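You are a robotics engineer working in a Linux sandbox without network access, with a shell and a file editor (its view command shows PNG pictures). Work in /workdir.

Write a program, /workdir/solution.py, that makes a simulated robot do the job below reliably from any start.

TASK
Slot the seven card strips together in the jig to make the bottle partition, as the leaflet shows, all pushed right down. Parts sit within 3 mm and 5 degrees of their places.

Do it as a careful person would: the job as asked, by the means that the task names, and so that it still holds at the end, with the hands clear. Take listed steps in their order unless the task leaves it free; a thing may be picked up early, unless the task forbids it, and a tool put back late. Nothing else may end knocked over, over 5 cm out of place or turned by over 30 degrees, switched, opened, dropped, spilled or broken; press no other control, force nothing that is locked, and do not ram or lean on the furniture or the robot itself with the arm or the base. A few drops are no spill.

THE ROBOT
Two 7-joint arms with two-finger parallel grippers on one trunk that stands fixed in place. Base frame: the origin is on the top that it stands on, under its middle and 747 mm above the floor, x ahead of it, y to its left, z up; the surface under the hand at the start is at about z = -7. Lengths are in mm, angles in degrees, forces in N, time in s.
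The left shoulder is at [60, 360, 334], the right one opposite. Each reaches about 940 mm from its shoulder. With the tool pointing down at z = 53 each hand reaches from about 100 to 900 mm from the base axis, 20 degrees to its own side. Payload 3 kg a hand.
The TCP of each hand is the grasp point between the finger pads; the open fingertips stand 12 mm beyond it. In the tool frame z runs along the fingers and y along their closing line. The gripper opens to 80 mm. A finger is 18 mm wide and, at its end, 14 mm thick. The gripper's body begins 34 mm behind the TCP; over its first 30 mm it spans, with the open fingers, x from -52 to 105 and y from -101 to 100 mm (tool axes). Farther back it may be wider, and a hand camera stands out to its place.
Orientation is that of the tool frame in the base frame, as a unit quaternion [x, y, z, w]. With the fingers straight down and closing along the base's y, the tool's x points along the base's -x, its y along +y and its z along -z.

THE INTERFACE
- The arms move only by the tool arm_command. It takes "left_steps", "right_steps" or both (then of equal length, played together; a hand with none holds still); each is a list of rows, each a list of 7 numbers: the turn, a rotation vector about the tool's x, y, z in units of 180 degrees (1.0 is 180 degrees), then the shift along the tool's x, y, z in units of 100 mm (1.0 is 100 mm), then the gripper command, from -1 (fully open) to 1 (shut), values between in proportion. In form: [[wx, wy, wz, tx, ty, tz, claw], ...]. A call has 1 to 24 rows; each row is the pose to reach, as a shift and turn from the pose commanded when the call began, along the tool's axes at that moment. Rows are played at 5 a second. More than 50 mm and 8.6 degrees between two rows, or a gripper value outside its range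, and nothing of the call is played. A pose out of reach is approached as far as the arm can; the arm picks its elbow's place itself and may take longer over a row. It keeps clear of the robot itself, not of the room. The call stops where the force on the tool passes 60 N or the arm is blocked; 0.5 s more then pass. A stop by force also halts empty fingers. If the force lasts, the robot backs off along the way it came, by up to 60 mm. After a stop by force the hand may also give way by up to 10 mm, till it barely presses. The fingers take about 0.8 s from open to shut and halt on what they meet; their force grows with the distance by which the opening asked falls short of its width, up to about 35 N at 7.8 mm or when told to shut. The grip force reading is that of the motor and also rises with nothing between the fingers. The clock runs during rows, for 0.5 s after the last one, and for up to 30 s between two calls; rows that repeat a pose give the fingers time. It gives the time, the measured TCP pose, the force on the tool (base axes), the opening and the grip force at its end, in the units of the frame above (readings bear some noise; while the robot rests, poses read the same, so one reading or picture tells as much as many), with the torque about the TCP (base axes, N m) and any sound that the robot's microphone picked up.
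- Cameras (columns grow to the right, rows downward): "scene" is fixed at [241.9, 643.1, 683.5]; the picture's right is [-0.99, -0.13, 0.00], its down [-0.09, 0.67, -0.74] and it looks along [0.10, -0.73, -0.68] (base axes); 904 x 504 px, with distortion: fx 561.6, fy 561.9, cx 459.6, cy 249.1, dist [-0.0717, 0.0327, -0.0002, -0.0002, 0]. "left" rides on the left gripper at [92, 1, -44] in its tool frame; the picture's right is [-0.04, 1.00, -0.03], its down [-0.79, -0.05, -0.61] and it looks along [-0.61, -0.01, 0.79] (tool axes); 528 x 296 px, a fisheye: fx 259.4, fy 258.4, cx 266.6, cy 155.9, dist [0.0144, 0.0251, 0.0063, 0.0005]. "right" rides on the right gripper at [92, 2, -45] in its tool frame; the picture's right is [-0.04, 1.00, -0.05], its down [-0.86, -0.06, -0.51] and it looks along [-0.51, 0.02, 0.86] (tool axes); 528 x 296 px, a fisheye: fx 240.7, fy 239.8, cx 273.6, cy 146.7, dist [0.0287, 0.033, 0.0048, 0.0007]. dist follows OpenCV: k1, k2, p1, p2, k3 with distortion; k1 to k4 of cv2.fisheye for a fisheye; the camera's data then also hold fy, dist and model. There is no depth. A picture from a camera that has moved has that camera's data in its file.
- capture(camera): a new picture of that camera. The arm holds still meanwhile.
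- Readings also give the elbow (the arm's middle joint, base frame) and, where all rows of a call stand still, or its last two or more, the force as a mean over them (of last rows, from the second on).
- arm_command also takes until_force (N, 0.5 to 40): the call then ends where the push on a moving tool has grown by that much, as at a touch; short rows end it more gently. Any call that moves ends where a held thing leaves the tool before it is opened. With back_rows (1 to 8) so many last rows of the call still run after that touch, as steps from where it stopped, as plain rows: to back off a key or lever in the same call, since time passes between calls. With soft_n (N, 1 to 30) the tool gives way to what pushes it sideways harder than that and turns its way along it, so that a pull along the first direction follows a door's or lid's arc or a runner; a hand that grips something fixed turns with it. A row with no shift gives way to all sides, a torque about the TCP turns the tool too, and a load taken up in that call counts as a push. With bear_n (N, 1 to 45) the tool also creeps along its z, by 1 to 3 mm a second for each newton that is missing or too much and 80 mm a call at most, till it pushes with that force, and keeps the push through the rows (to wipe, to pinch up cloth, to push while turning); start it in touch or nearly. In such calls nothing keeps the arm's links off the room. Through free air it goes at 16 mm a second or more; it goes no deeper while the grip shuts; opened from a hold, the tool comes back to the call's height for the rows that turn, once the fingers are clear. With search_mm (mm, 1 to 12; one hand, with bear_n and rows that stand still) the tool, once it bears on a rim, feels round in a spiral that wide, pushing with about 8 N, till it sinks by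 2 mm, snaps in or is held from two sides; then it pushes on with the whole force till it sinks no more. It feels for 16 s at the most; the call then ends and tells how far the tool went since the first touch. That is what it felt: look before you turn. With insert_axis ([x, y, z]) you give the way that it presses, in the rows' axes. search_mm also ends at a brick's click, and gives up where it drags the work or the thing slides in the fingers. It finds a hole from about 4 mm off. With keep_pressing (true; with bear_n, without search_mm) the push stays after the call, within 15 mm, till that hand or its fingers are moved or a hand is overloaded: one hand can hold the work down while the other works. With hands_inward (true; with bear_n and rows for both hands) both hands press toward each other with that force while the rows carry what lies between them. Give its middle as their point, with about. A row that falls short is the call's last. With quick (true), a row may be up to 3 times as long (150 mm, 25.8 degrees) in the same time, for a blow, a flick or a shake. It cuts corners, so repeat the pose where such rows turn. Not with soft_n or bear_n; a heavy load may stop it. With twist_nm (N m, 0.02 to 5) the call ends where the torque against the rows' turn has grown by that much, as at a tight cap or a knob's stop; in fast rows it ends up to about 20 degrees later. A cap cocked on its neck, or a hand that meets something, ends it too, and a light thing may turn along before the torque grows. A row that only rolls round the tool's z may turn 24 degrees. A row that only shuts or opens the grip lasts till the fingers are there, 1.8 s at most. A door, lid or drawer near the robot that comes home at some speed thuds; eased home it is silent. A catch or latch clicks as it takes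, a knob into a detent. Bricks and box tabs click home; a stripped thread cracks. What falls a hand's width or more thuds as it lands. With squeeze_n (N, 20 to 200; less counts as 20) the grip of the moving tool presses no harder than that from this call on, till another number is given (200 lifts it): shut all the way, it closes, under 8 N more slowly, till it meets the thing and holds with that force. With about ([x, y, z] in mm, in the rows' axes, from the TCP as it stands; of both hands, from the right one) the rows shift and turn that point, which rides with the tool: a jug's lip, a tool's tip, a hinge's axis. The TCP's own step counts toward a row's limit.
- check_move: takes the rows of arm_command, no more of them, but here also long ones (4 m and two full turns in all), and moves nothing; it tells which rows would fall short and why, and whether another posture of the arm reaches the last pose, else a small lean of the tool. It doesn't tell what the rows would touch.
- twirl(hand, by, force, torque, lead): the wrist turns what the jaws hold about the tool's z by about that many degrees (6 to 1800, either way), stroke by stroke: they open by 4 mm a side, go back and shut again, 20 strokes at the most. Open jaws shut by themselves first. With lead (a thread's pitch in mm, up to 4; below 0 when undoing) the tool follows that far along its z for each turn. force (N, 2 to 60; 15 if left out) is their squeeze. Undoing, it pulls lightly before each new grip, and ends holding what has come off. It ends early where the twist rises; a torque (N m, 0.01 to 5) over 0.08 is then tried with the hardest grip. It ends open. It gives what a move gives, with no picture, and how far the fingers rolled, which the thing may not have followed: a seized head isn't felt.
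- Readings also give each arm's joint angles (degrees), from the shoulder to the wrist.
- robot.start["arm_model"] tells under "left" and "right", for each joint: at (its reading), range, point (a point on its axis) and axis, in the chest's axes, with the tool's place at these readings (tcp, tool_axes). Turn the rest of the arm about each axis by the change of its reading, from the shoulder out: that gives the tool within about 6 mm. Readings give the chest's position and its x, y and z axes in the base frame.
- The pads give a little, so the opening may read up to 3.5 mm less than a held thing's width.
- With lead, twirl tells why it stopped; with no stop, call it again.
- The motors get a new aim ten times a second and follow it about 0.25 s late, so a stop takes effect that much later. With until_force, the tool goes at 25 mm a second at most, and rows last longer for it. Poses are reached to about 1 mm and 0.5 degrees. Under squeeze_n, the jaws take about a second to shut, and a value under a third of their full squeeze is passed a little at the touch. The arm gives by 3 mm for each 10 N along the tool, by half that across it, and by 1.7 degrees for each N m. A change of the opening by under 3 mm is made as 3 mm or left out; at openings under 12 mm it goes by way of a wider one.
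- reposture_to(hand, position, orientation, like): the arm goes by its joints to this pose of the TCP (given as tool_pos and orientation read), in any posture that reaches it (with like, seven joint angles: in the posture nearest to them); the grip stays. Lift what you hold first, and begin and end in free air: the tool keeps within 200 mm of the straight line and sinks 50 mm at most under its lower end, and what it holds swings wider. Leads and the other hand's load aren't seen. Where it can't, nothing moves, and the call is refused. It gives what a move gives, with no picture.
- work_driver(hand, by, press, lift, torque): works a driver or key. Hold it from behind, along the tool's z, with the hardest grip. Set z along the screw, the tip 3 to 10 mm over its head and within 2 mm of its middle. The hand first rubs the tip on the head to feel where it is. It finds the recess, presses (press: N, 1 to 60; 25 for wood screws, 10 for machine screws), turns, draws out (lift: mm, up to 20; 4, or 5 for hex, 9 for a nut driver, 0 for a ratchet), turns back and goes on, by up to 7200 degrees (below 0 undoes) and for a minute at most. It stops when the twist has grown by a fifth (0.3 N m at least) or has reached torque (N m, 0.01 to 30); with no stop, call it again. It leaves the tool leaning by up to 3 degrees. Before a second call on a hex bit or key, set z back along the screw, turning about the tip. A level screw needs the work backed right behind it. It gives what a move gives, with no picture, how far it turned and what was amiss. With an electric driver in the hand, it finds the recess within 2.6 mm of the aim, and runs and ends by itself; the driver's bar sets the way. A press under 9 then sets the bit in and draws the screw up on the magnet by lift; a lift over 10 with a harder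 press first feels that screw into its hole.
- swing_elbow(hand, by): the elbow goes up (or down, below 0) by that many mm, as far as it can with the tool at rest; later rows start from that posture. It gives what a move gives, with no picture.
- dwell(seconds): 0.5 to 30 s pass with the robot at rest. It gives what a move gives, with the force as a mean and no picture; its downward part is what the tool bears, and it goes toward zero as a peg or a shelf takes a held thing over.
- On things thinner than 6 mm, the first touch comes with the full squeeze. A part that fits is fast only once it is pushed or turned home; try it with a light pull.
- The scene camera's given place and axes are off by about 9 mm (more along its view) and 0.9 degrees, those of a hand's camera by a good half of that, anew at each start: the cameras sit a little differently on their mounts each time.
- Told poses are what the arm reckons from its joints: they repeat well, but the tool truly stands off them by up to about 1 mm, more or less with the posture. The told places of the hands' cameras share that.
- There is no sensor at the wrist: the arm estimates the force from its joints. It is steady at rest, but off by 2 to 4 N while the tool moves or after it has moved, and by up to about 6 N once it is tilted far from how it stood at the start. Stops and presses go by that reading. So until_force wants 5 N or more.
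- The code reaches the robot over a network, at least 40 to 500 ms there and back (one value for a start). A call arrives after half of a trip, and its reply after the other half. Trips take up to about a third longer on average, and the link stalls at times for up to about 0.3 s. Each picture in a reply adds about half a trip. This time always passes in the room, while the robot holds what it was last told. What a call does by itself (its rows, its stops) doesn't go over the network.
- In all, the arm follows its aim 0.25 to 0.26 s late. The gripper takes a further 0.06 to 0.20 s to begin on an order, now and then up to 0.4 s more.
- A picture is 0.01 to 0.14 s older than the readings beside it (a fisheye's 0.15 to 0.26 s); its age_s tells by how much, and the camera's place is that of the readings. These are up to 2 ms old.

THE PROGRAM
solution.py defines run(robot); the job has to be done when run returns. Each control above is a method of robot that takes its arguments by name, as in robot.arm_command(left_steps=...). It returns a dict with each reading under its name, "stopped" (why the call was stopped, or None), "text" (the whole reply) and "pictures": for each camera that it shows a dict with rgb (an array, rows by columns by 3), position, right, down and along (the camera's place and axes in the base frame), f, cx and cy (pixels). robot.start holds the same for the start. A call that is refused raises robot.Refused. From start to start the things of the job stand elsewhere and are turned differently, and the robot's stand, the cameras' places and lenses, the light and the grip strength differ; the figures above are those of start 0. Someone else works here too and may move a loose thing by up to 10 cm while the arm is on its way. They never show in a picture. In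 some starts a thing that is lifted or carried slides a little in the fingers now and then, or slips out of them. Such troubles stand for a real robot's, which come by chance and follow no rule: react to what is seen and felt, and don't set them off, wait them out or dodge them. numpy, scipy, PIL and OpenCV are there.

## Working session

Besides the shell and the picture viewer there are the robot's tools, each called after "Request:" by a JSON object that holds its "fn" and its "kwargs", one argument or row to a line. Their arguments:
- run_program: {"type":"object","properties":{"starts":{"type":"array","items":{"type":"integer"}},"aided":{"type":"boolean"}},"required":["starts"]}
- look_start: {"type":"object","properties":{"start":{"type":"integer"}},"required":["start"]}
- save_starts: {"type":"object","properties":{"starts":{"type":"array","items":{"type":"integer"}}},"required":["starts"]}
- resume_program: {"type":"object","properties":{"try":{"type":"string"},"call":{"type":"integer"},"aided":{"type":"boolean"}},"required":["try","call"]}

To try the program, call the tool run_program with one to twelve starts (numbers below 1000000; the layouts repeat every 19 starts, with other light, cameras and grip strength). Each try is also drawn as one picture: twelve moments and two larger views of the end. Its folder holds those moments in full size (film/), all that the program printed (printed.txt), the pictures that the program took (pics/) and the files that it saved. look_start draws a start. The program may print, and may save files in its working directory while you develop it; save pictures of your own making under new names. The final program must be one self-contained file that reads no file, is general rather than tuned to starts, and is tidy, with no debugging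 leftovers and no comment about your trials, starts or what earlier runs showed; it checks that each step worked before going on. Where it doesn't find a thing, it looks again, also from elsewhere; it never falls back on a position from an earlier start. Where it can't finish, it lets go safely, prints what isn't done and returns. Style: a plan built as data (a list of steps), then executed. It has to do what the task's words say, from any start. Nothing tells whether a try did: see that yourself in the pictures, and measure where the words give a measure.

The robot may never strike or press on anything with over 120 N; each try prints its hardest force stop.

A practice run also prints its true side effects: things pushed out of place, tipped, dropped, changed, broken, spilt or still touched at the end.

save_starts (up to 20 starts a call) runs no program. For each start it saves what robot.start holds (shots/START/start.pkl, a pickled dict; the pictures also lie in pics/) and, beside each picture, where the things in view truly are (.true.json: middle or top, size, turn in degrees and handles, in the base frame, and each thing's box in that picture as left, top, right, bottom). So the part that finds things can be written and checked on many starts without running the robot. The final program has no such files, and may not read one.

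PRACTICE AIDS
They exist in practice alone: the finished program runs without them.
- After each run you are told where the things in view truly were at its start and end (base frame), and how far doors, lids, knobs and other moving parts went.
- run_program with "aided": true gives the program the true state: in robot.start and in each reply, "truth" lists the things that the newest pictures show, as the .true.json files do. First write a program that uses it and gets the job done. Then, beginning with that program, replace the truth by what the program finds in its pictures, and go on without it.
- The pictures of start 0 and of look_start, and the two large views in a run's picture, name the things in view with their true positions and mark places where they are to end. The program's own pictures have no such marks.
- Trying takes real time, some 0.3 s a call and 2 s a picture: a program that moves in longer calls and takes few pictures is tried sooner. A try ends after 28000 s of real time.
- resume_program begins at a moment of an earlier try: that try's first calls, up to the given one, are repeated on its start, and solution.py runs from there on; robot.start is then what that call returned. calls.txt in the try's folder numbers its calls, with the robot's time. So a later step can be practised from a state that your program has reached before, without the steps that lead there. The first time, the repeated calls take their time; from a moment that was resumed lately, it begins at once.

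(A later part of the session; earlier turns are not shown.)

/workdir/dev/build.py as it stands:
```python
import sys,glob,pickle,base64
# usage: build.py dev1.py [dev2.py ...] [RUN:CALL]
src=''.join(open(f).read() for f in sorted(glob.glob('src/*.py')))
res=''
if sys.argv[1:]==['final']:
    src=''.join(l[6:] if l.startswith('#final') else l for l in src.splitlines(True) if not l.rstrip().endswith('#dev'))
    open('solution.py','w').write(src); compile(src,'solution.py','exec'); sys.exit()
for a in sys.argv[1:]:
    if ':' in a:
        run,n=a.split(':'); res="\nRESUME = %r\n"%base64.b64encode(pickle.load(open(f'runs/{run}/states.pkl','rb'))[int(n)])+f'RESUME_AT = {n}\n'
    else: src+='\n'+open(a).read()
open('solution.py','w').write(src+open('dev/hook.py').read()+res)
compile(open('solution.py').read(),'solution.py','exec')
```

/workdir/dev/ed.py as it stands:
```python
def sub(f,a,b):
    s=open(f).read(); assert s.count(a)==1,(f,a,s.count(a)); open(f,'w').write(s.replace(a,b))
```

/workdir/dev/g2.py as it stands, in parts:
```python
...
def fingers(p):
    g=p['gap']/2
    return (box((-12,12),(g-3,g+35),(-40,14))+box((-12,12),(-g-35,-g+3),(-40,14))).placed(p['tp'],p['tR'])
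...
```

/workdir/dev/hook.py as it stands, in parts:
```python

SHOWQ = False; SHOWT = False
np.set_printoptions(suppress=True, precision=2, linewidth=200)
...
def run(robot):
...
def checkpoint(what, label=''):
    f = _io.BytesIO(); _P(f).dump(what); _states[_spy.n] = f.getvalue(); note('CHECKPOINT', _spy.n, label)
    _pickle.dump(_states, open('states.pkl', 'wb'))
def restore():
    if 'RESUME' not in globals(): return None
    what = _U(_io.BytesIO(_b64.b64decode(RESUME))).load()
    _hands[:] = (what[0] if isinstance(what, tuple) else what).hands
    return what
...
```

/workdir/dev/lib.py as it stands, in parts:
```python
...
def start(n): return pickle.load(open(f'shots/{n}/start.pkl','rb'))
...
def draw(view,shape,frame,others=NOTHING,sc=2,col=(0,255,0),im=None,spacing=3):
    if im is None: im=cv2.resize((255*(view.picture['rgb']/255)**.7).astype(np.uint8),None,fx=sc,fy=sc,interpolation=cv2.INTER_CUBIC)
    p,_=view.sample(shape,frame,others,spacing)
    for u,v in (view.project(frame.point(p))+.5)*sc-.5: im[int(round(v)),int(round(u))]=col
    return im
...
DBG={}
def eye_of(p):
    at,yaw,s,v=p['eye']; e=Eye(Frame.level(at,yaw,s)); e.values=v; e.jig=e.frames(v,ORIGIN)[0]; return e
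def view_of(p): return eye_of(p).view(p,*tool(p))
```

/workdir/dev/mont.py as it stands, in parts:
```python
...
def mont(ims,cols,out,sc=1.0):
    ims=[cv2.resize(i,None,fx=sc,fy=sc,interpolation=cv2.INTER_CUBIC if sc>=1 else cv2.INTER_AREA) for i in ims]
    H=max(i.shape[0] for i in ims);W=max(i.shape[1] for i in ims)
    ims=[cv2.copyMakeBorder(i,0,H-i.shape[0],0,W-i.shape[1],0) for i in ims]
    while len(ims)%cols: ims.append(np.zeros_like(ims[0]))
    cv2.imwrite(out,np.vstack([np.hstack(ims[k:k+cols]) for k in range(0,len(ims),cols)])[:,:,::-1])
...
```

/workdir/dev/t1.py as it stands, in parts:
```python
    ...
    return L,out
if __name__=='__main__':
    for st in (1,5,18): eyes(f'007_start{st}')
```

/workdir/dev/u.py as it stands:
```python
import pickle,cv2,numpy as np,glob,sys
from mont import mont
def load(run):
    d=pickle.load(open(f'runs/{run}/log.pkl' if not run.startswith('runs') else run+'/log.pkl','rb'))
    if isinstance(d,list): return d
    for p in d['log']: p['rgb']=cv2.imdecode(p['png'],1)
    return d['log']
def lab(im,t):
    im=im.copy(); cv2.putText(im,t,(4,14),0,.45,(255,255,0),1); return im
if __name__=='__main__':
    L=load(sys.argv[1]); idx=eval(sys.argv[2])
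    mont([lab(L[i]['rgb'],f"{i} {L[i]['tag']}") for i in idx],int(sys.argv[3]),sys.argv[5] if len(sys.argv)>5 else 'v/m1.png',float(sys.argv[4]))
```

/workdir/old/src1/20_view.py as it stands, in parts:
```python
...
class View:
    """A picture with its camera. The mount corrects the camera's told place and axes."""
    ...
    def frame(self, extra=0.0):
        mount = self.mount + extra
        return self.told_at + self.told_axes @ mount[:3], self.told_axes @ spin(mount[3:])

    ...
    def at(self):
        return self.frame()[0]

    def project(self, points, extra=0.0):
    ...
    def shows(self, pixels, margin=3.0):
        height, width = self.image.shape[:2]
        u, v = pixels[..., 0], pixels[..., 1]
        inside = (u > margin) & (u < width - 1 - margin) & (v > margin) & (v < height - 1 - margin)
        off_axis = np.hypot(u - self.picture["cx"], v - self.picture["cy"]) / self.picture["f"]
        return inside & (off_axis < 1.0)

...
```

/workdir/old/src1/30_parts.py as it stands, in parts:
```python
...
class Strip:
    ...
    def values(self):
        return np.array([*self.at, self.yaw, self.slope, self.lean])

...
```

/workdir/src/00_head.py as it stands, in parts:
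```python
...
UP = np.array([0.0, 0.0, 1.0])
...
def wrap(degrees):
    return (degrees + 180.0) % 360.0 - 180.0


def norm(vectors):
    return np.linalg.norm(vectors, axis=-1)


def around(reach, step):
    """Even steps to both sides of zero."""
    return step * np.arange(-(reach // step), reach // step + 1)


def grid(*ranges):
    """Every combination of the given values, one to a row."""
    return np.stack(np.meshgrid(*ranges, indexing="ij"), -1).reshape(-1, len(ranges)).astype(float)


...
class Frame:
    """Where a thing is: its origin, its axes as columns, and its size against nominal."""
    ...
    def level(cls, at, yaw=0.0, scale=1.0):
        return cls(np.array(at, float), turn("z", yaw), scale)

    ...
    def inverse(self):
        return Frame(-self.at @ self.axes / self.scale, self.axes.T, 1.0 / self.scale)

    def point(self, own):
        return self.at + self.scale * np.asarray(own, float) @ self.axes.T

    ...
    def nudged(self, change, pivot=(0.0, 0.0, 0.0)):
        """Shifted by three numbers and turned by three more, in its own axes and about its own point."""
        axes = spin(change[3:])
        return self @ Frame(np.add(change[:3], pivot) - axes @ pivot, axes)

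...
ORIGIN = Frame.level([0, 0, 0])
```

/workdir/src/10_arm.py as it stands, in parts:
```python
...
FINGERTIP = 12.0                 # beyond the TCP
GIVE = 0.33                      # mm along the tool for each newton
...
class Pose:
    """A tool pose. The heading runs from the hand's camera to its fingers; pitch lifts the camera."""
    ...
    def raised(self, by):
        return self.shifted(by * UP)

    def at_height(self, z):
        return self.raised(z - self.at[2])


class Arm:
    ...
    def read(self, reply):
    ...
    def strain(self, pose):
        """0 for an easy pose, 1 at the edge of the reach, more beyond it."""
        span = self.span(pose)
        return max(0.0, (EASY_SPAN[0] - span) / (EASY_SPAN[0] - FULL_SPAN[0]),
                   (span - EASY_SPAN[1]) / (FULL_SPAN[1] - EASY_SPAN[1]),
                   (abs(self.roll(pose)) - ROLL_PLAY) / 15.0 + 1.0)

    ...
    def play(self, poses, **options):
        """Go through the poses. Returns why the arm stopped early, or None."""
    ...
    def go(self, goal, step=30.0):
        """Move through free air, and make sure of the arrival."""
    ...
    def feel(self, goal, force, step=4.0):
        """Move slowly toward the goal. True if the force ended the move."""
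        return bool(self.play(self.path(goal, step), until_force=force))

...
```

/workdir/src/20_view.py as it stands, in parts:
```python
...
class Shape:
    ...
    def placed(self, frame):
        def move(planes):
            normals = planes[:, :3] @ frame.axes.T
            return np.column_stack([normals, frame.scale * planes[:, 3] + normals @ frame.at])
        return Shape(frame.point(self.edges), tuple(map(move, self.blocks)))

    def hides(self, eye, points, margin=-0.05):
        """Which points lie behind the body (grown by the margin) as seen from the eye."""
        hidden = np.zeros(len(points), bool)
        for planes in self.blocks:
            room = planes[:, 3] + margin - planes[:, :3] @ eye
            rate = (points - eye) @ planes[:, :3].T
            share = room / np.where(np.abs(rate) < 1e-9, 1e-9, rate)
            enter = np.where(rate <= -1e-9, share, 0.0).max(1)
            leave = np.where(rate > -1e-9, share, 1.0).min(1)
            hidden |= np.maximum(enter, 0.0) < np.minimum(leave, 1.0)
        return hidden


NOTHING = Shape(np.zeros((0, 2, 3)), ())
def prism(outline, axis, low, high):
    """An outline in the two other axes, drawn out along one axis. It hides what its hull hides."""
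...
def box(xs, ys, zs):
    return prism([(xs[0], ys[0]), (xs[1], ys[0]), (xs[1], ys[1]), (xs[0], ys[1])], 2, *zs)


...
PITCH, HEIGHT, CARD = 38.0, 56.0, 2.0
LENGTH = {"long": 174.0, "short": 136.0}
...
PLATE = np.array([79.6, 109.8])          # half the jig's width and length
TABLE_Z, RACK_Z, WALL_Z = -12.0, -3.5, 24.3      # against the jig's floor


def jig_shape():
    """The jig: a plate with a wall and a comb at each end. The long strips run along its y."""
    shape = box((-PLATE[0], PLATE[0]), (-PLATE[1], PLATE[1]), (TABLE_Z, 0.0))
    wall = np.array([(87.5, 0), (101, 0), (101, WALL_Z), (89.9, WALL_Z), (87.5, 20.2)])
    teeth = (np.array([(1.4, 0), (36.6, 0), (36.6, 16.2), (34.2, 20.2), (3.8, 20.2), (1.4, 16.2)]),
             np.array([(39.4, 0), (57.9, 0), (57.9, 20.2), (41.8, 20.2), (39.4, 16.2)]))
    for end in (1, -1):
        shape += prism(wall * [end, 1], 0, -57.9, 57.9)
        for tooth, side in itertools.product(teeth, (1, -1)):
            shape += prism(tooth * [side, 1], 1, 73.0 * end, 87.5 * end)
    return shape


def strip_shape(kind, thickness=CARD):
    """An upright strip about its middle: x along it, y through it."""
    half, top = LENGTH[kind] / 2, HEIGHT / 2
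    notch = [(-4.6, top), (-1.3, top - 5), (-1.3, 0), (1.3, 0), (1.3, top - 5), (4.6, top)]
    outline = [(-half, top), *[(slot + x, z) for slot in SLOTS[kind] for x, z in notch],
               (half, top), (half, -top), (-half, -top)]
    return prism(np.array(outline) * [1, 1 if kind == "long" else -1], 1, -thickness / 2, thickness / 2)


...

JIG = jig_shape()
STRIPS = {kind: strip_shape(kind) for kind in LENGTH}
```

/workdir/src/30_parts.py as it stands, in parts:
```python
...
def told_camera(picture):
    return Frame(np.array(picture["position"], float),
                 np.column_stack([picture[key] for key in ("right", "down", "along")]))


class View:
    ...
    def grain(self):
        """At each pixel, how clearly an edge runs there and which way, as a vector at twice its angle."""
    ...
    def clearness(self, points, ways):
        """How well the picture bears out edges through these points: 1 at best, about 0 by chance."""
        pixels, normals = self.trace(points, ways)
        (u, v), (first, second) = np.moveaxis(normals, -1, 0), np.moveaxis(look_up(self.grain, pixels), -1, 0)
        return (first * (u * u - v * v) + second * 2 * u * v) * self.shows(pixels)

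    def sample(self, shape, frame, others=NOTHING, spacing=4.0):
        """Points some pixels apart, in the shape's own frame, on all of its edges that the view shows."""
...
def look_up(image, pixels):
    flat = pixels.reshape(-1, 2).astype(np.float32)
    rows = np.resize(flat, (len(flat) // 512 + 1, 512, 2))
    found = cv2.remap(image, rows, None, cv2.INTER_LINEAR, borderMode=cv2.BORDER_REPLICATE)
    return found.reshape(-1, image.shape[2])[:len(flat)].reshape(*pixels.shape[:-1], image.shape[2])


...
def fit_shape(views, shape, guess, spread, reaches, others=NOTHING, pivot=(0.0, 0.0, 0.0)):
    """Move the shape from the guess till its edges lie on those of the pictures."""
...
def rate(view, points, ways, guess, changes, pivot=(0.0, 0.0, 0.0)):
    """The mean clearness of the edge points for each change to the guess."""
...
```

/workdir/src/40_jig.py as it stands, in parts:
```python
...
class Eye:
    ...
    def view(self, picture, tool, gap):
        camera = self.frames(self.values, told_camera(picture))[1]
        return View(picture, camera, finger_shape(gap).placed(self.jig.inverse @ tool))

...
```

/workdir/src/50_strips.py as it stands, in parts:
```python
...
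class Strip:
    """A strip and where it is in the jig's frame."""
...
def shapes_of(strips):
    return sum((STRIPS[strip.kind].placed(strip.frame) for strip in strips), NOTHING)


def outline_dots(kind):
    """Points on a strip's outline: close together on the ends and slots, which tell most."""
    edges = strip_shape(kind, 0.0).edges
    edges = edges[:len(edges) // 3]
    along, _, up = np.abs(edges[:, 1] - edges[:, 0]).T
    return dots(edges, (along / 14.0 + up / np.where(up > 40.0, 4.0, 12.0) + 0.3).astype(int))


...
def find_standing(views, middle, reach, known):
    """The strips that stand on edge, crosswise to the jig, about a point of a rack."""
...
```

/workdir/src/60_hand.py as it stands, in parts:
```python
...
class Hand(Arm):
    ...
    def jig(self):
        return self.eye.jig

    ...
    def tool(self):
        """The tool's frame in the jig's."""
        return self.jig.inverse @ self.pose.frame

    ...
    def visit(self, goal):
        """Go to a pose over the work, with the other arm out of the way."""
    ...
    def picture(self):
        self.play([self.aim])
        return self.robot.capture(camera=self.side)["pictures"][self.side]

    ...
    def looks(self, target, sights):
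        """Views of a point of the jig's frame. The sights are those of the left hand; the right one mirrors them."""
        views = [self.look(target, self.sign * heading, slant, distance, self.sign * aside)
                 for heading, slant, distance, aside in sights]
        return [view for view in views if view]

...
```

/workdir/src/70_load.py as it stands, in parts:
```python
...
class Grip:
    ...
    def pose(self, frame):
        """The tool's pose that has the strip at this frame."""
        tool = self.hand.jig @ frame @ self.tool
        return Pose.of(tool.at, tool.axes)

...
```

View /workdir/v/m1.png

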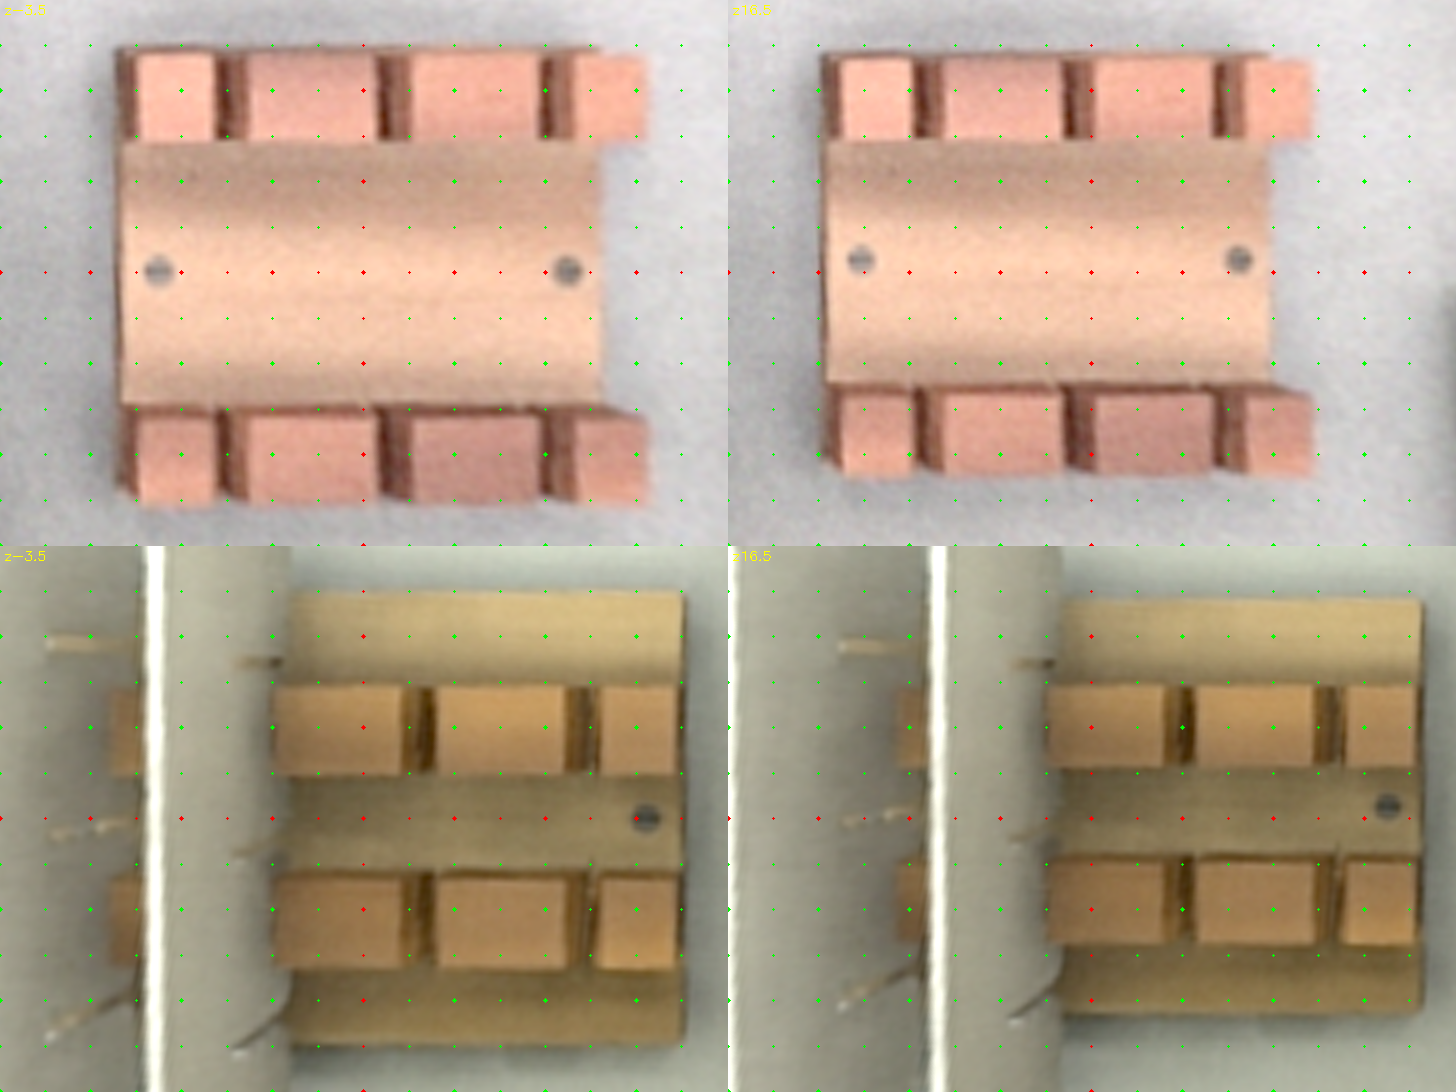

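```bash
cd /workdir && python3 - <<'EOF'
exec(open('dev/ed.py').read())
s=open('src/20_view.py').read()
a=s.index('def jig_shape'); b=s.index('def strip_shape')
s=s[:a]+'''def comb(slots, end, foot, top, axis, low, high):
    """A row of teeth, with a chamfered slot for a strip between each two."""
    def flank(at, side):
        if abs(at) == end:
            return [(at, foot), (at, top)]
        return [(at + 1.4 * side, foot), (at + 1.4 * side, top - 4.0), (at + 3.8 * side, top)]
    marks = (-end, *slots, end)
    return sum((prism(flank(first, 1) + flank(second, -1)[::-1], axis, low, high)
                for first, second in zip(marks, marks[1:])), NOTHING)


def jig_shape():
    """The jig: a plate with a wall and a comb at each end. The long strips run along its y."""
    shape = box((-PLATE[0], PLATE[0]), (-PLATE[1], PLATE[1]), (TABLE_Z, 0.0))
    wall = np.array([(87.5, 0), (101, 0), (101, 24.3), (89.9, 24.3), (87.5, 20.2)])
    for end in (1, -1):
        shape += prism(wall * [end, 1], 0, -57.9, 57.9)
        shape += comb((-PITCH, 0.0, PITCH), 57.9, 0.0, 20.2, 1, 73.0 * end, 87.5 * end)
    return shape


def rack_shape(slots, comb_x):
    """A rack: a plate with two combs. Its strips run along its x."""
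    end = slots[-1] + 19.0
    return sum((comb(slots, end, RACK_Z, RACK_Z + 14.0, 0, x - 9.0, x + 9.0) for x in (comb_x, -comb_x)),
               box((-50.0, 50.0), (-end, end), (TABLE_Z, RACK_Z)))


'''+s[b:]
s=s.replace("TABLE_Z, RACK_Z, WALL_Z = -12.0, -3.5, 24.3      # against the jig's floor","TABLE_Z, RACK_Z = -12.0, -3.5            # the table and the racks' floors, against the jig's floor\nRACK_SLOTS = {\"left\": (-34.0, 0.0, 34.0), \"right\": (-51.0, -17.0, 17.0, 51.0)}")
s=s.replace("JIG = jig_shape()\n",'JIG = jig_shape()\nRACKS = {"left": rack_shape(RACK_SLOTS["left"], 38.0), "right": rack_shape(RACK_SLOTS["right"], 19.0)}\n')
open('src/20_view.py','w').write(s)
s=open('src/40_jig.py').read()
s+='''

def find_rack(views, shape, middle, others):
    """The frame of a rack that stands near a point of the jig's frame."""
    guess = Frame.level([*middle, 0.0])
    changes = grid(around(24.0, 1.5), around(24.0, 1.5), 0, 0, 0, 0)
    worth = sum(rate(view, *view.sample(shape, guess, others), guess, changes) for view in views)
    return fit_shape(views, shape, guess.nudged(changes[worth.argmax()]), (2, 2, 0.1, 0.05, 0.05, 0.5), (2, 1.5), others).frame
'''
open('src/40_jig.py','w').write(s)
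EOF
cat > dev/a7.py <<'EOF'
exec(open('dev/lib.py').read())
for r in (0,3,6,8,10,12,14,17):
    L=load(f'029_start{r}')
    for side,sg in (('left',1),('right',-1)):
        P=[p for p in L if p['tag']=='rack' and p['side']==side][:2]; V=[view_of(p) for p in P]
        t=time.time(); S=find_standing(V,(0,207*sg),(100,80),[]); t=time.time()-t
        f=find_rack(V,RACKS[side],(0,207*sg),JIG+shapes_of(S))
        print(r,side,f.at*eye_of(P[0]).jig.scale,round(f.yaw,1),np.sort([s.frame.at[1]-f.at[1] for s in S]),'%.1fs'%t)
EOF
python3 dev/a7.py
```

```text
0 left [ -0.12 199.43   0.02] 0.2 [-33.61   0.55  34.41] 0.8s
0 right [  -0.44 -205.21   -0.  ] 0.0 [-50.72 -16.65  17.13  51.01] 0.8s
3 left [  0.   199.65   0.  ] 0.1 [-33.97   0.1   34.11] 0.7s
3 right [   0.03 -205.37    0.  ] 0.2 [-50.28 -16.47  17.45  51.51] 0.7s
6 left [ -0.33 200.19   0.03] 0.1 [-33.76   0.13  33.67] 0.7s
6 right [  -0.08 -205.44    0.01] 0.2 [-51.07 -17.1   16.82  50.86] 0.7s
8 left [ -0.03 200.07   0.  ] 0.1 [-34.06  -0.54  34.13] 0.7s
8 right [  -0.14 -204.95   -0.  ] 0.1 [-50.77 -16.91  16.95  50.98] 0.8s
10 left [  0.23 199.99  -0.02] 0.0 [-33.86   0.1   34.15] 0.7s
10 right [  -0.55 -205.26   -0.  ] 0.0 [-50.7  -16.62  17.14  51.04] 0.7s
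12 left [  0.07 199.98   0.01] 0.1 [-33.97   0.01  33.93] 0.7s
12 right [  -0.18 -204.85    0.03] 0.0 [-50.9  -16.94  16.95  50.89] 0.8s
14 left [ -0.17 199.75   0.01] 0.2 [-33.98   0.19  34.01] 0.7s
14 right [   0.16 -205.06   -0.  ] 0.1 [-50.68 -16.72  17.25  51.21] 0.8s
17 left [  0.39 199.86   0.  ] -0.1 [-33.89  -0.09  33.88] 0.7s
17 right [  -0.32 -205.15    0.01] -0.1 [-50.79 -16.97  16.95  51.39] 0.7s
```

```bash
cd /workdir && cat > src/55_fallen.py <<'EOF'


# ---------------------------------------------------------------- finding a strip that lies anyhow

def straightened(view, middle, known):
    """The view as a plain camera would take it when aimed at the middle, without the edges of known things."""
    ahead = (middle - view.camera.at) / norm(middle - view.camera.at)
    axes = Rotation.align_vectors(ahead, view.camera.axes[:, 2])[0].as_matrix() @ view.camera.axes
    focus, half = view.picture["f"], 200
    rays = grid(around(half, 1), around(half, 1), focus)[:, [1, 0, 2]].reshape(2 * half + 1, -1, 3)
    pixels = view.project(view.camera.at + rays @ axes.T)
    plain = View(dict(rgb=look_up(np.float32(view.picture["rgb"]), pixels), f=focus, fy=focus, cx=half, cy=half,
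                      model="plain", dist=np.zeros(5)), replace(view.camera, axes=axes), view.fingers)
    blank = np.uint8(~view.shows(pixels))
    u, v = plain.project(plain.sample(known, ORIGIN, spacing=1.0)[0]).round().astype(int).T
    blank[v, u] = 1
    blank |= view.fingers.hides(view.camera.at, view.camera.at + rays.reshape(-1, 3) @ axes.T).reshape(blank.shape)
    plain.grain[cv2.dilate(blank, np.ones((3, 3))) > 0] = 0.0
    return plain


def long_lines(view, count=8, half=45):
    """The clearest long straight edges of a plain view, each as the rays to its two ends."""
    angles, steps = np.radians(np.arange(0.0, 180.0, 1.5)), around(half, 1)
    window = grid(steps, steps)[:, ::-1].reshape(len(steps), -1, 2)
    worth, normals = np.zeros(view.grain.shape[:2]), np.zeros_like(view.grain)
    for angle in angles:
        normal = np.array([np.cos(angle), np.sin(angle)])
        stroke = np.clip(1.0 - np.abs(window @ normal), 0.0, 1.0) * (norm(window) < half)
        now = cv2.filter2D(view.grain @ np.float32([np.cos(2 * angle), np.sin(2 * angle)]), -1, stroke / stroke.sum(),
                           borderType=cv2.BORDER_CONSTANT)
        normals[now > worth] = normal
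        worth = np.maximum(worth, now)
    pixels = np.dstack(np.indices(worth.shape)[::-1]) - view.picture["cx"]
    for _ in range(count):
        best = np.unravel_index(worth.argmax(), worth.shape)
        at, (u, v) = pixels[best], normals[best]
        worth[np.abs((pixels - at) @ [u, v]) < 3.0 + 0.05 * norm(pixels - at)] = 0.0
        yield np.array([[*(at + end * np.array([-v, u])), view.picture["f"]] for end in (-half, half)]) @ view.camera.axes.T


def lines_in_space(views):
    """Long edges on which the views agree, each as its two ends; the clearest first."""
    heights = grid(*[np.arange(TABLE_Z, 100.0, 1.5)] * 2)
    shares, lines = np.linspace(0.0, 1.0, 14)[:, None], []
    for view in views:
        eye = view.camera.at
        for rays in long_lines(view):
            first, second = np.float32(eye + ((heights - eye[2]) / rays[:, 2]).T[..., None] * rays[:, None])
            ways = (second - first)[:, None]
            worth = sum(other.clearness(first[:, None] + np.float32(shares) * ways, ways / 100.0) for other in views).mean(1)
            best = worth.argmax()
            lines.append((worth[best], first[best], second[best]))
    distinct = []
    for _, *ends in sorted(lines, key=lambda line: -line[0]):
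        if all(norm(np.cross(np.array(ends) - first, second - first)).max() > 4.0 * norm(second - first)
               for first, second in distinct):
            distinct.append(ends)
    return distinct


def frames_on_line(views, kind, first, second, count=3):
    """The best frames for a strip that has one of its long edges on the line."""
    points, ways = outline_dots(kind)
    base = Frame((first + second) / 2, Rotation.align_vectors(second - first, [1.0, 0.0, 0.0])[0].as_matrix())
    changes = grid(around(LENGTH[kind] / 2 - 15.0, 1.5), 0, 0, around(180.0, 3.0), 0, 0)
    for edge in (UP * HEIGHT / 2, -UP * HEIGHT / 2):
        worth = sum(rate(view, points - edge, ways, base, changes) for view in views)
        for _ in range(count):
            best = changes[worth.argmax()]
            worth[np.abs(wrap(changes[:, 3] - best[3])) < 15.0] = -np.inf
            yield base.nudged(best) @ Frame.level(-edge)


def evidence(views, strip, known):
    """How much the views speak for the strip, less what speaks against it: missing edges, or no room for it."""
    points, ways = outline_dots(strip.kind)
    worth = 0.0
    for view in views:
        face = np.sign(strip.frame.inverse.point(view.camera.at)[1]) * np.array([0.0, CARD / 2, 0.0])
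        there = strip.frame.point(points + face)
        seen = view.shows(view.project(there)) & ~(known + view.fingers).hides(view.camera.at, there, 1.0)
        worth += np.sum(view.clearness(there, ways @ strip.frame.axes.T)[seen] - 0.15)
    there = strip.frame.point(points)
    return worth / len(views) - 0.5 * np.sum(known.contains(there, -1.5) | (there[:, 2] < TABLE_Z - 1.5))


def find_fallen(views, kinds, middle, known):
    """A strip in any position near the middle, or None."""
    plain = [straightened(view, middle, known) for view in views]
    guesses = [Strip(kind, frame) for line in lines_in_space(plain)[:6] for kind in kinds
               for frame in frames_on_line(plain, kind, *line)]
    guesses.sort(key=lambda strip: -evidence(plain, strip, known))
    fitted = [Strip(strip.kind, fit_shape(views, STRIPS[strip.kind], strip.frame, (3, 3, 3, 5, 3, 3), (3, 2, 2, 1.5),
                                          known).frame) for strip in guesses[:5]]
    best = max(fitted, key=lambda strip: evidence(plain, strip, known))
    DBG.update(plain=plain, worth=evidence(plain, best, known), guesses=[evidence(plain, strip, known) for strip in guesses[:5]])  #dev
    return best if evidence(plain, best, known) > 0.0 else None
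EOF
python3 - <<'EOF'
exec(open('dev/ed.py').read())
sub('src/20_view.py','''    def hides(self''','''    def contains(self, points, margin=0.0):
        """Which points lie inside the body (grown by the margin)."""
        return np.any([(points @ planes[:, :3].T < planes[:, 3] + margin).all(-1) for planes in self.blocks], axis=0)

    def hides(self''')
sub('dev/hook.py',"SHOWQ = False;","DBG = {}; SHOWQ = False;")
EOF
cat > dev/f1.py <<'EOF'
exec(open('dev/lib.py').read())
def cases(run):
    L=load(run); G={}
    for p in L:
        if p['tag'].startswith('fallen'): G.setdefault(p['tag'],[]).append(p)
    for tag,P in G.items():
        _,kind,x,y=tag.split(); e=eye_of(P[0]); s=e.jig.scale; mid=np.array([min(float(x),0),float(y),15])
        T={}
        for p in P[::-1]:
            for t in p['truth']:
                if 'strip' in t['name'] and all(norm(np.subtract(t['centre'],k))>8 for k in T): T[tuple(t['centre'])]=t
        T=list(T.values())
        for t in T: t['at']=e.jig.inverse.point(t['centre'])
        me=min([t for t in T if kind in t['name']],key=lambda t:norm(t['at'][:2]-mid[:2])-t['tilt'])
        known=JIG+RACKS['left'].placed(Frame.level([0,200/s,0]))+RACKS['right'].placed(Frame.level([0,-205/s,0]))
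        others=[Strip(t['name'].split()[0],Frame.level(t['at'],t['yaw']-e.jig.yaw)) for t in T if t is not me and t['tilt']<8]
        yield tag,[view_of(p) for p in P],kind,mid,known+shapes_of(others),me
if __name__=='__main__':
  ims=[]
  for r in sys.argv[1:]:
    for tag,V,kind,mid,known,me in cases(f'029_start{r}'):
        t=time.time(); f=find_fallen(V,[kind],mid,known); t=time.time()-t
        print(r,tag[7:],'true',me['at'].round(),me['tilt'],'err',f and (f.frame.at-me['at']).round(1),f and round(np.degrees(np.arccos(f.frame.axes[2,2]))),'w %.1f'%DBG['worth'],np.round(DBG['guesses']),'%.0fs'%t)
        if f: ims.append(lab(draw(V[1],STRIPS[kind],f.frame,known,1)[20:250,110:430],f'{r} {tag[7:]}'))
  mont(ims,5,'v/m1.png',1.2)
EOF
python3 dev/f1.py 0 3 6 8 10 12 14 17
```

```text
0 short -140 -74 true [-156.  -65.   16.] 0 err [-1.1 -0.2  0.6] 3 w 21.0 [18. 15. 15. 11.  7.] 10s
0 short 19 -222 true [   2. -223.   24.] 0 err [ 91.1 124.1  -4.1] 151 w 12.4 [13. 12.  9.  9.  8.] 10s
3 short 19 -19 true [   1. -114.   20.] 110 err [-0.4  0.2  1.3] 109 w 32.4 [23. 13.  5.  5.  4.] 10s
3 short -140 -118 true [-151. -158.  -12.] 90 err [-0.5 -0.2  1.3] 90 w 43.7 [42. 41. 30. 29. 23.] 10sTraceback (most recent call last):
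  File "/workdir/dev/f1.py", line 21, in <module>
    for tag,V,kind,mid,known,me in cases(f'029_start{r}'):
                                   ~~~~~^^^^^^^^^^^^^^^^^
  File "/workdir/dev/f1.py", line 14, in cases
    me=min([t for t in T if kind in t['name']],key=lambda t:norm(t['at'][:2]-mid[:2])-t['tilt'])
ValueError: min() iterable argument is empty
```

```bash
cd /workdir && python3 - <<'EOF'
exec(open('dev/ed.py').read())
sub('dev/f1.py',"        for t in T: t['at']=e.jig.inverse.point(t['centre'])\n","""        for t in T: t['at']=e.jig.inverse.point(t['centre'])
        if len(T)<3:
            mk=lambda k,at,yaw,tilt: dict(name=k+' strip',at=np.array(at,float),yaw=yaw+e.jig.yaw,tilt=tilt)
            V=[view_of(p) for p in P]
            T=[mk(kind,mid,0,90)]+[mk(q.kind,q.frame.at,0,0) for y in (207,-207) for q in find_standing([V[0],V[2]],(0,y),(100,80),[])]
            T+=[mk('long',[x,0,28],90,0) for x in (38,0,-38)[:{'6':2,'4':0,'7':1}[run[-1]]]]
""")
EOF
python3 dev/f1.py 3 6 8 10 12 14 17
```

```text
3 short 19 -19 true [   1. -114.   20.] 110 err [-0.4  0.2  1.3] 109 w 32.4 [23. 13.  5.  5.  4.] 11s
3 short -140 -118 true [-151. -158.  -12.] 90 err [-0.5 -0.2  1.3] 90 w 43.7 [42. 41. 30. 29. 23.] 11s
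6 short 7 112 true [  0. 112.  15.] 90 err [26.3 41.1 -2.9] 89 w 28.8 [27. 26. 17. 17. 13.] 11s
6 short -140 148 true [-128.  185.  -10.] 90 err [-1.   0.9  0.6] 90 w 43.4 [42. 42. 29. 28. 24.] 11s
8 short 19 19 true [-13. 130.  -4.] 75 err [ 119.4 -248.6   22.8] 31 w 15.2 [15. 14. 13. 12. 12.] 11s
8 short -140 -111 true [-166.  -94.   16.] 0 err [1.1 0.1 0.4] 0 w 29.5 [24. 20. 19. 17. 14.] 10s
10 short 19 -154 true [   6. -153.   25.] 0 err [-1.  -1.2  0.6] 1 w 22.3 [20. 18. 10.  9.  6.] 10s
12 short 18 57 true [ 4. 47. 75.] 3 err [-0.5 -0.9 -0.2] 2 w 16.6 [13. 13.  9.  9.  7.] 10s
12 short -139 -100 true [-158.  -68.  -11.] 90 err [0.8 0.7 0.3] 90 w 45.1 [44. 43. 32. 31. 24.] 10s
12 short 19 -222 true [   3. -220.   24.] 5 err [ 0.9  1.1 -0.1] 8 w 9.9 [9. 9. 8. 7. 7.] 10s
14 long 18 131 true [  6. 197.  34.] 37 err [-0.3  0.5 -0.1] 39 w 24.9 [18.  9.  7.  6.  5.] 12s
14 short 19 -163 true [   0. -163.   15.] 90 err [-130.9  -84.7  -26.2] 89 w 7.4 [7. 7. 7. 7. 7.] 10s
17 long 38 -0 true [ 0. -0. 15.] 90 err [-79.3  -2.6  10.8] 13 w 5.9 [5. 5. 4. 4. 4.] 11s
17 short 18 -171 true [   0. -171.   15.] 90 err [ -3.9 188.2  14.7] 172 w 6.3 [4. 4. 4. 4. 2.] 10s
17 long -140 83 true [-159.   84.  -11.] 90 err [ 0.4 -0.4 -0.7] 90 w 36.3 [34. 31. 23. 21. 17.] 12s
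```

View /workdir/v/m1.png

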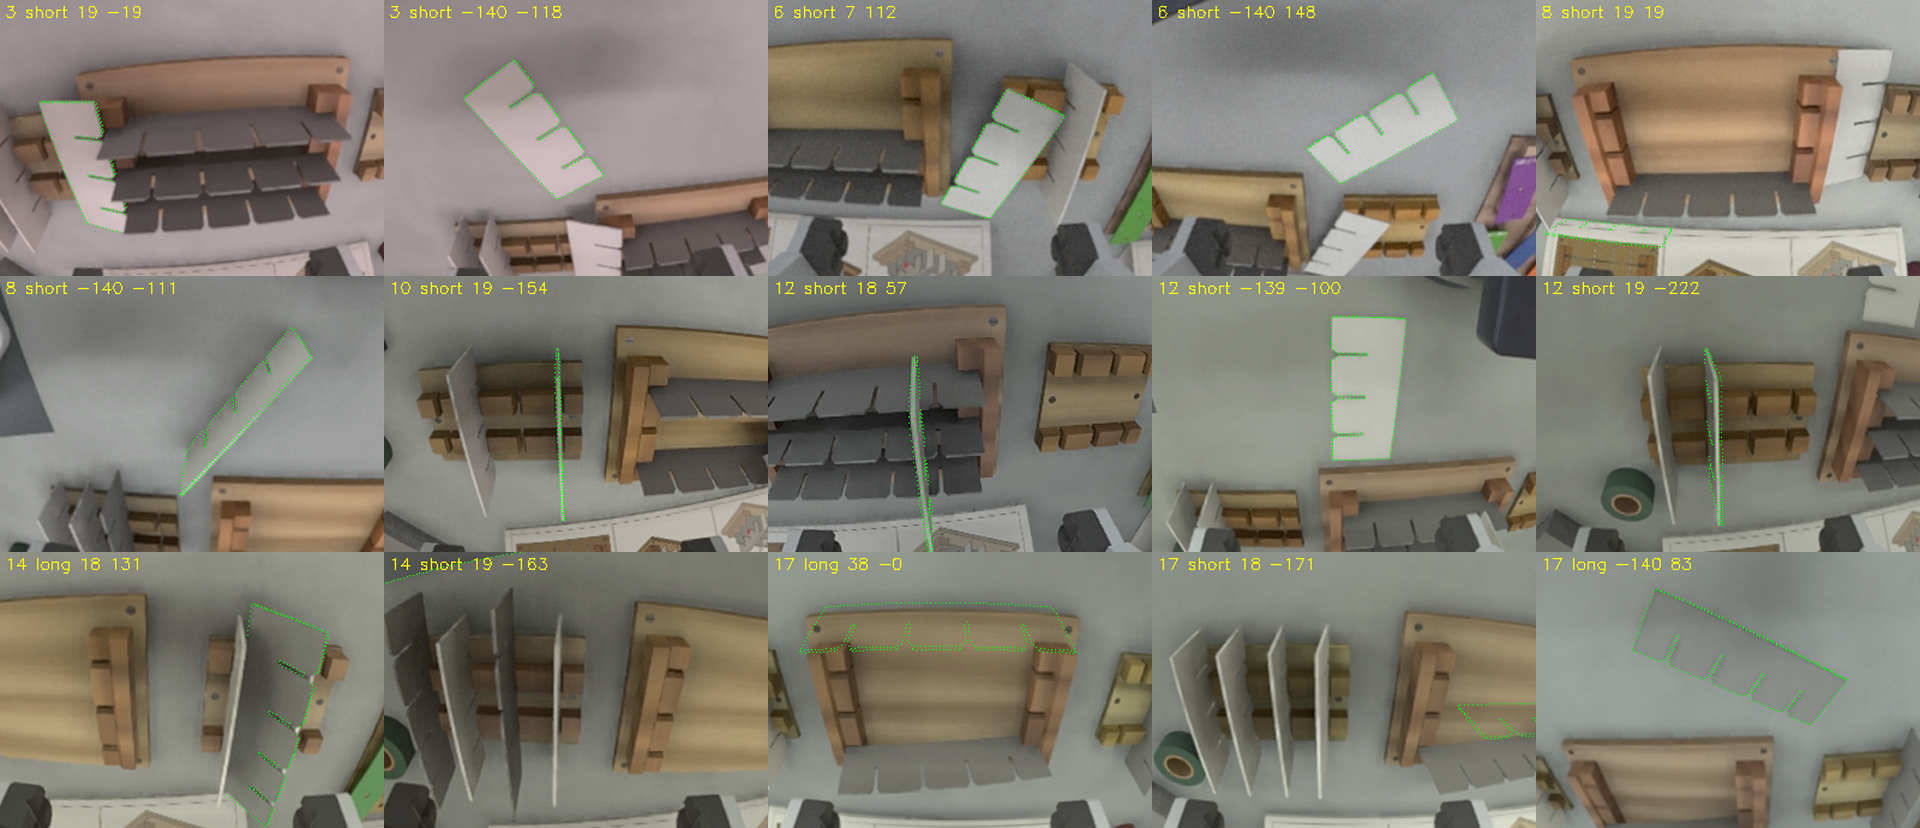

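```bash
cd /workdir && cat > dev/a8.py <<'EOF'
exec(open('dev/lib.py').read())
ims=[]
B=box((-30,85),(-30,30),(60,110))+box((-55,50),(-52,52),(-5,10))
for n,(u,v_) in ((0,(690,250)),(12,(452,420)),(7,(690,250))):
    p=start(n)['pictures']['scene']; v=View(p,told_camera(p)); u,w=v.project(np.array([20.,0,80])).astype(int)
    im=np.pad(draw(v,B,ORIGIN,sc=3),((400,400),(400,400),(0,0))); ims.append(im[3*w+130:3*w+670,3*u+130:3*u+670])
L=load('029_start0')
for p in [p for p in L if p['tag'].startswith('fallen short -140')][:3]:
    v=View(p,told_camera(p)); u,w=v.project(np.array([60.,0,80])).astype(int); print(p['position'])
    im=np.pad(draw(v,B,ORIGIN,sc=2),((400,400),(400,400),(0,0))); ims.append(im[2*w+130:2*w+670,2*u+130:2*u+670])
mont(ims,3,'v/m1.png',0.9)
EOF
python3 dev/a8.py
```

```text
[ 101.  -106.6  233. ]
[ 29.3  29.5 208.2]
[156.3 116.8 232.1]
```

View /workdir/v/m1.png

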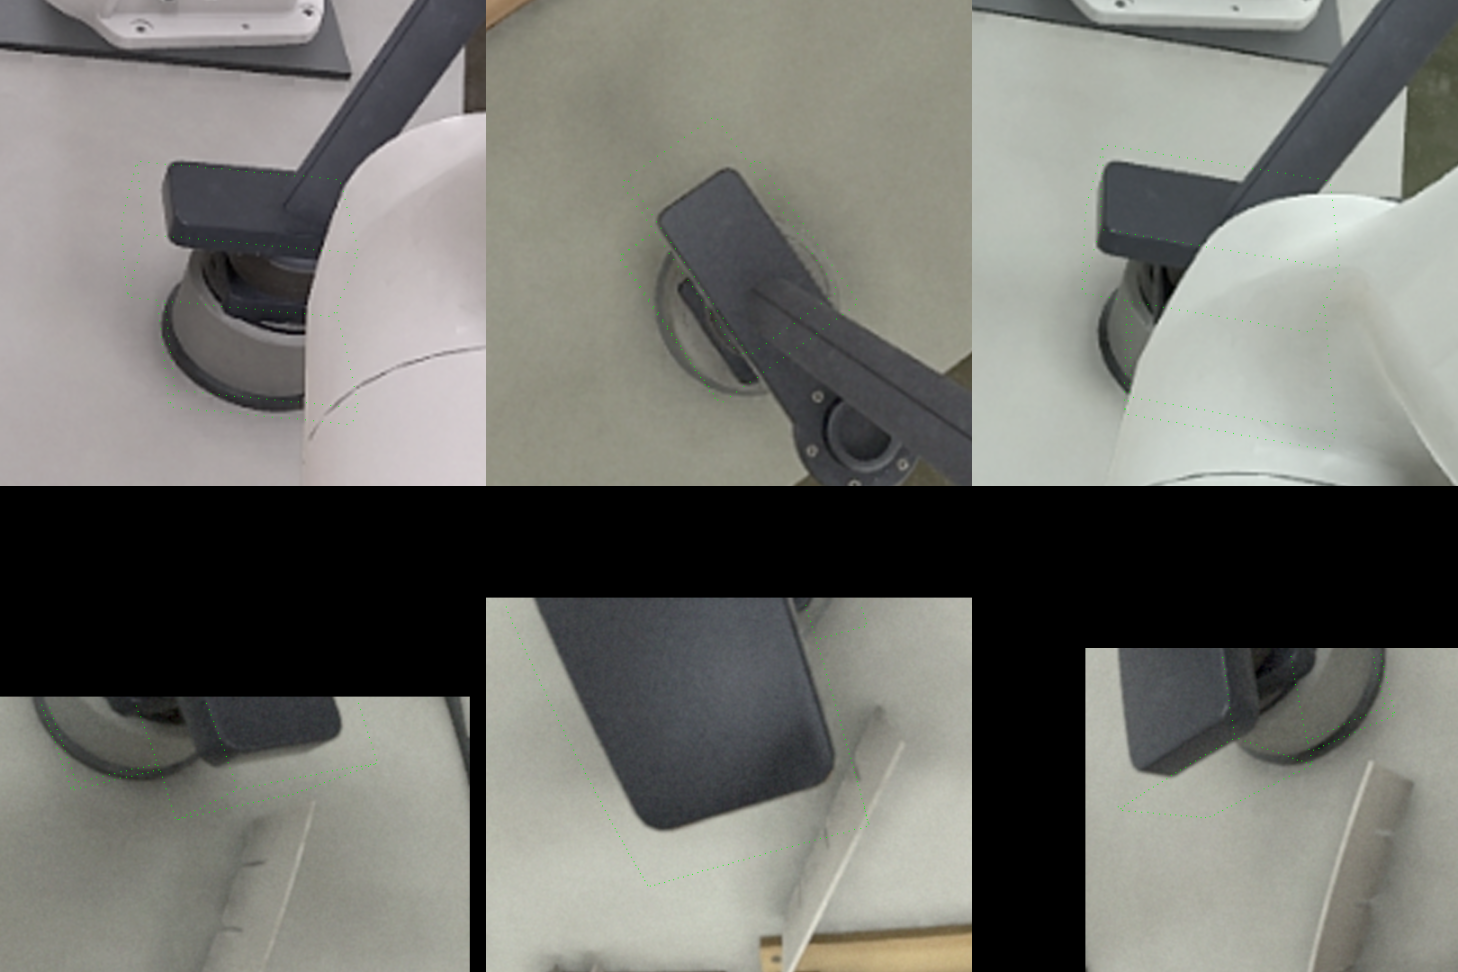

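```bash
cd /workdir && grep CHECKPOINT runs/029_start17/trace.txt | tail -1; cat > dev/x7.py <<'EOF'
def find(hand, at, kind):
    s=hand.jig.scale
    known=JIG+RACKS['left'].placed(Frame.level([0,200/s,0]))+RACKS['right'].placed(Frame.level([0,-205/s,0]))
    hand.opening=80.0
    V=hand.looks(at,[(0, 8, 190, -100), (0, 8, 190, 100), (-60, 15, 190, 0)])
    f=find_fallen(V,[kind],np.array(at,float),known).frame
    print('seen',f.at,'long axis',f.axes[:,0],'up',f.axes[:,2],'w%.0f'%DBG['worth'])
    return f
def slide(hand,f,to,turn_by,rows):
    yaw=f.yaw
    first=min((Pose(hand.jig.point(f.at)+(FINGERTIP+1)*UP,hand.jig.yaw+yaw+k) for k in (90,-90)),key=lambda p:hand.strain(p)+hand.strain(replace(p,heading=p.heading+turn_by))+abs(wrap(p.heading))/180)
    hand.visit(first); hand.go(first.raised(12)); hand.feel(first.raised(-4),6.0,1.5)
    print('touch',hand.tool.at,hand.force)
    a=hand.aim; d=hand.jig.point(to)-hand.jig.point(f.at); d[2]=0
    hand.play([Pose(a.at+d*k,a.heading+turn_by*k) for k in [0,0,*np.linspace(0,1,rows),1]],bear_n=7)
    print('slid',hand.tool.at,hand.force)
    hand.aim=hand.aim.at_height(hand.pose.at[2]-GIVE*hand.force[2]); hand.go(hand.aim.raised(30),10)
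def run(robot):
    job=restore(); hand=job.busy_hand
    f=find(hand,[-159,84,0],'long')
    for i in range(3):
        up=f.axes[:,2]; need=wrap(180-np.degrees(np.arctan2(up[1],up[0])))
        if abs(need)<4 and abs(f.at[0]+112)<4: break
        print('need',need)
        slide(hand,f,[-112,0,0] if abs(need)<80 else [-175,f.at[1],0],np.clip(need,-80,80),14)
        f=find(hand,[*hand.tool.at[:2],0],'long')
    checkpoint((job,f),'wall')
EOF
python3 dev/build.py dev/x7.py 029_start17:179
```

```text
   # CHECKPOINT 179 fallen
```

Request:
{"fn": "resume_program", "kwargs": {
  "try": "029_start17",
  "call": 179,
  "aided": true
}}

```text
start 17: the program ran to its end; ended at 364 s after 55 calls; force stops 0; side effects: part short was dropped, not set down; picture: runs/030_start17/film.png
truly, at the start (base frame, mm): 
truly, at the end (base frame, mm): 
seen [-158.88   83.27  -10.33] long axis [-0.5  -0.87 -0.  ] up [ 0.87 -0.5   0.03] w32
need -150.23778124587943
touch [-159.11   83.69    3.89] [ 0.  -0.8 -0.2]
slid [-173.83   84.05    3.45] [ 1.2 -0.6  7.2]
seen [-178.44   55.57  -10.69] long axis [-0.93 -0.36 -0.  ] up [ 0.36 -0.93 -0.03] w31
need -110.87188146455685
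touch [-177.93   56.78    3.67] [ 1.8 -0.1  0.1]
slid [-174.51   56.24    3.89] [ 1.2 -1.8  8. ]
seen [-173.34   58.56  -10.56] long axis [ 0.61 -0.8   0.  ] up [-0.8  -0.61 -0.02] w36
need -37.279101371451475
touch [-173.23   58.77    3.89] [1.  0.7 0.1]
slid [-111.33    0.16    3.38] [0.  0.8 5.8]
seen [-92.47 -18.73  15.23] long axis [ 0.03 -1.   -0.04] up [ 0.29  0.04 -0.96] w18
real 115 cpu 26
```

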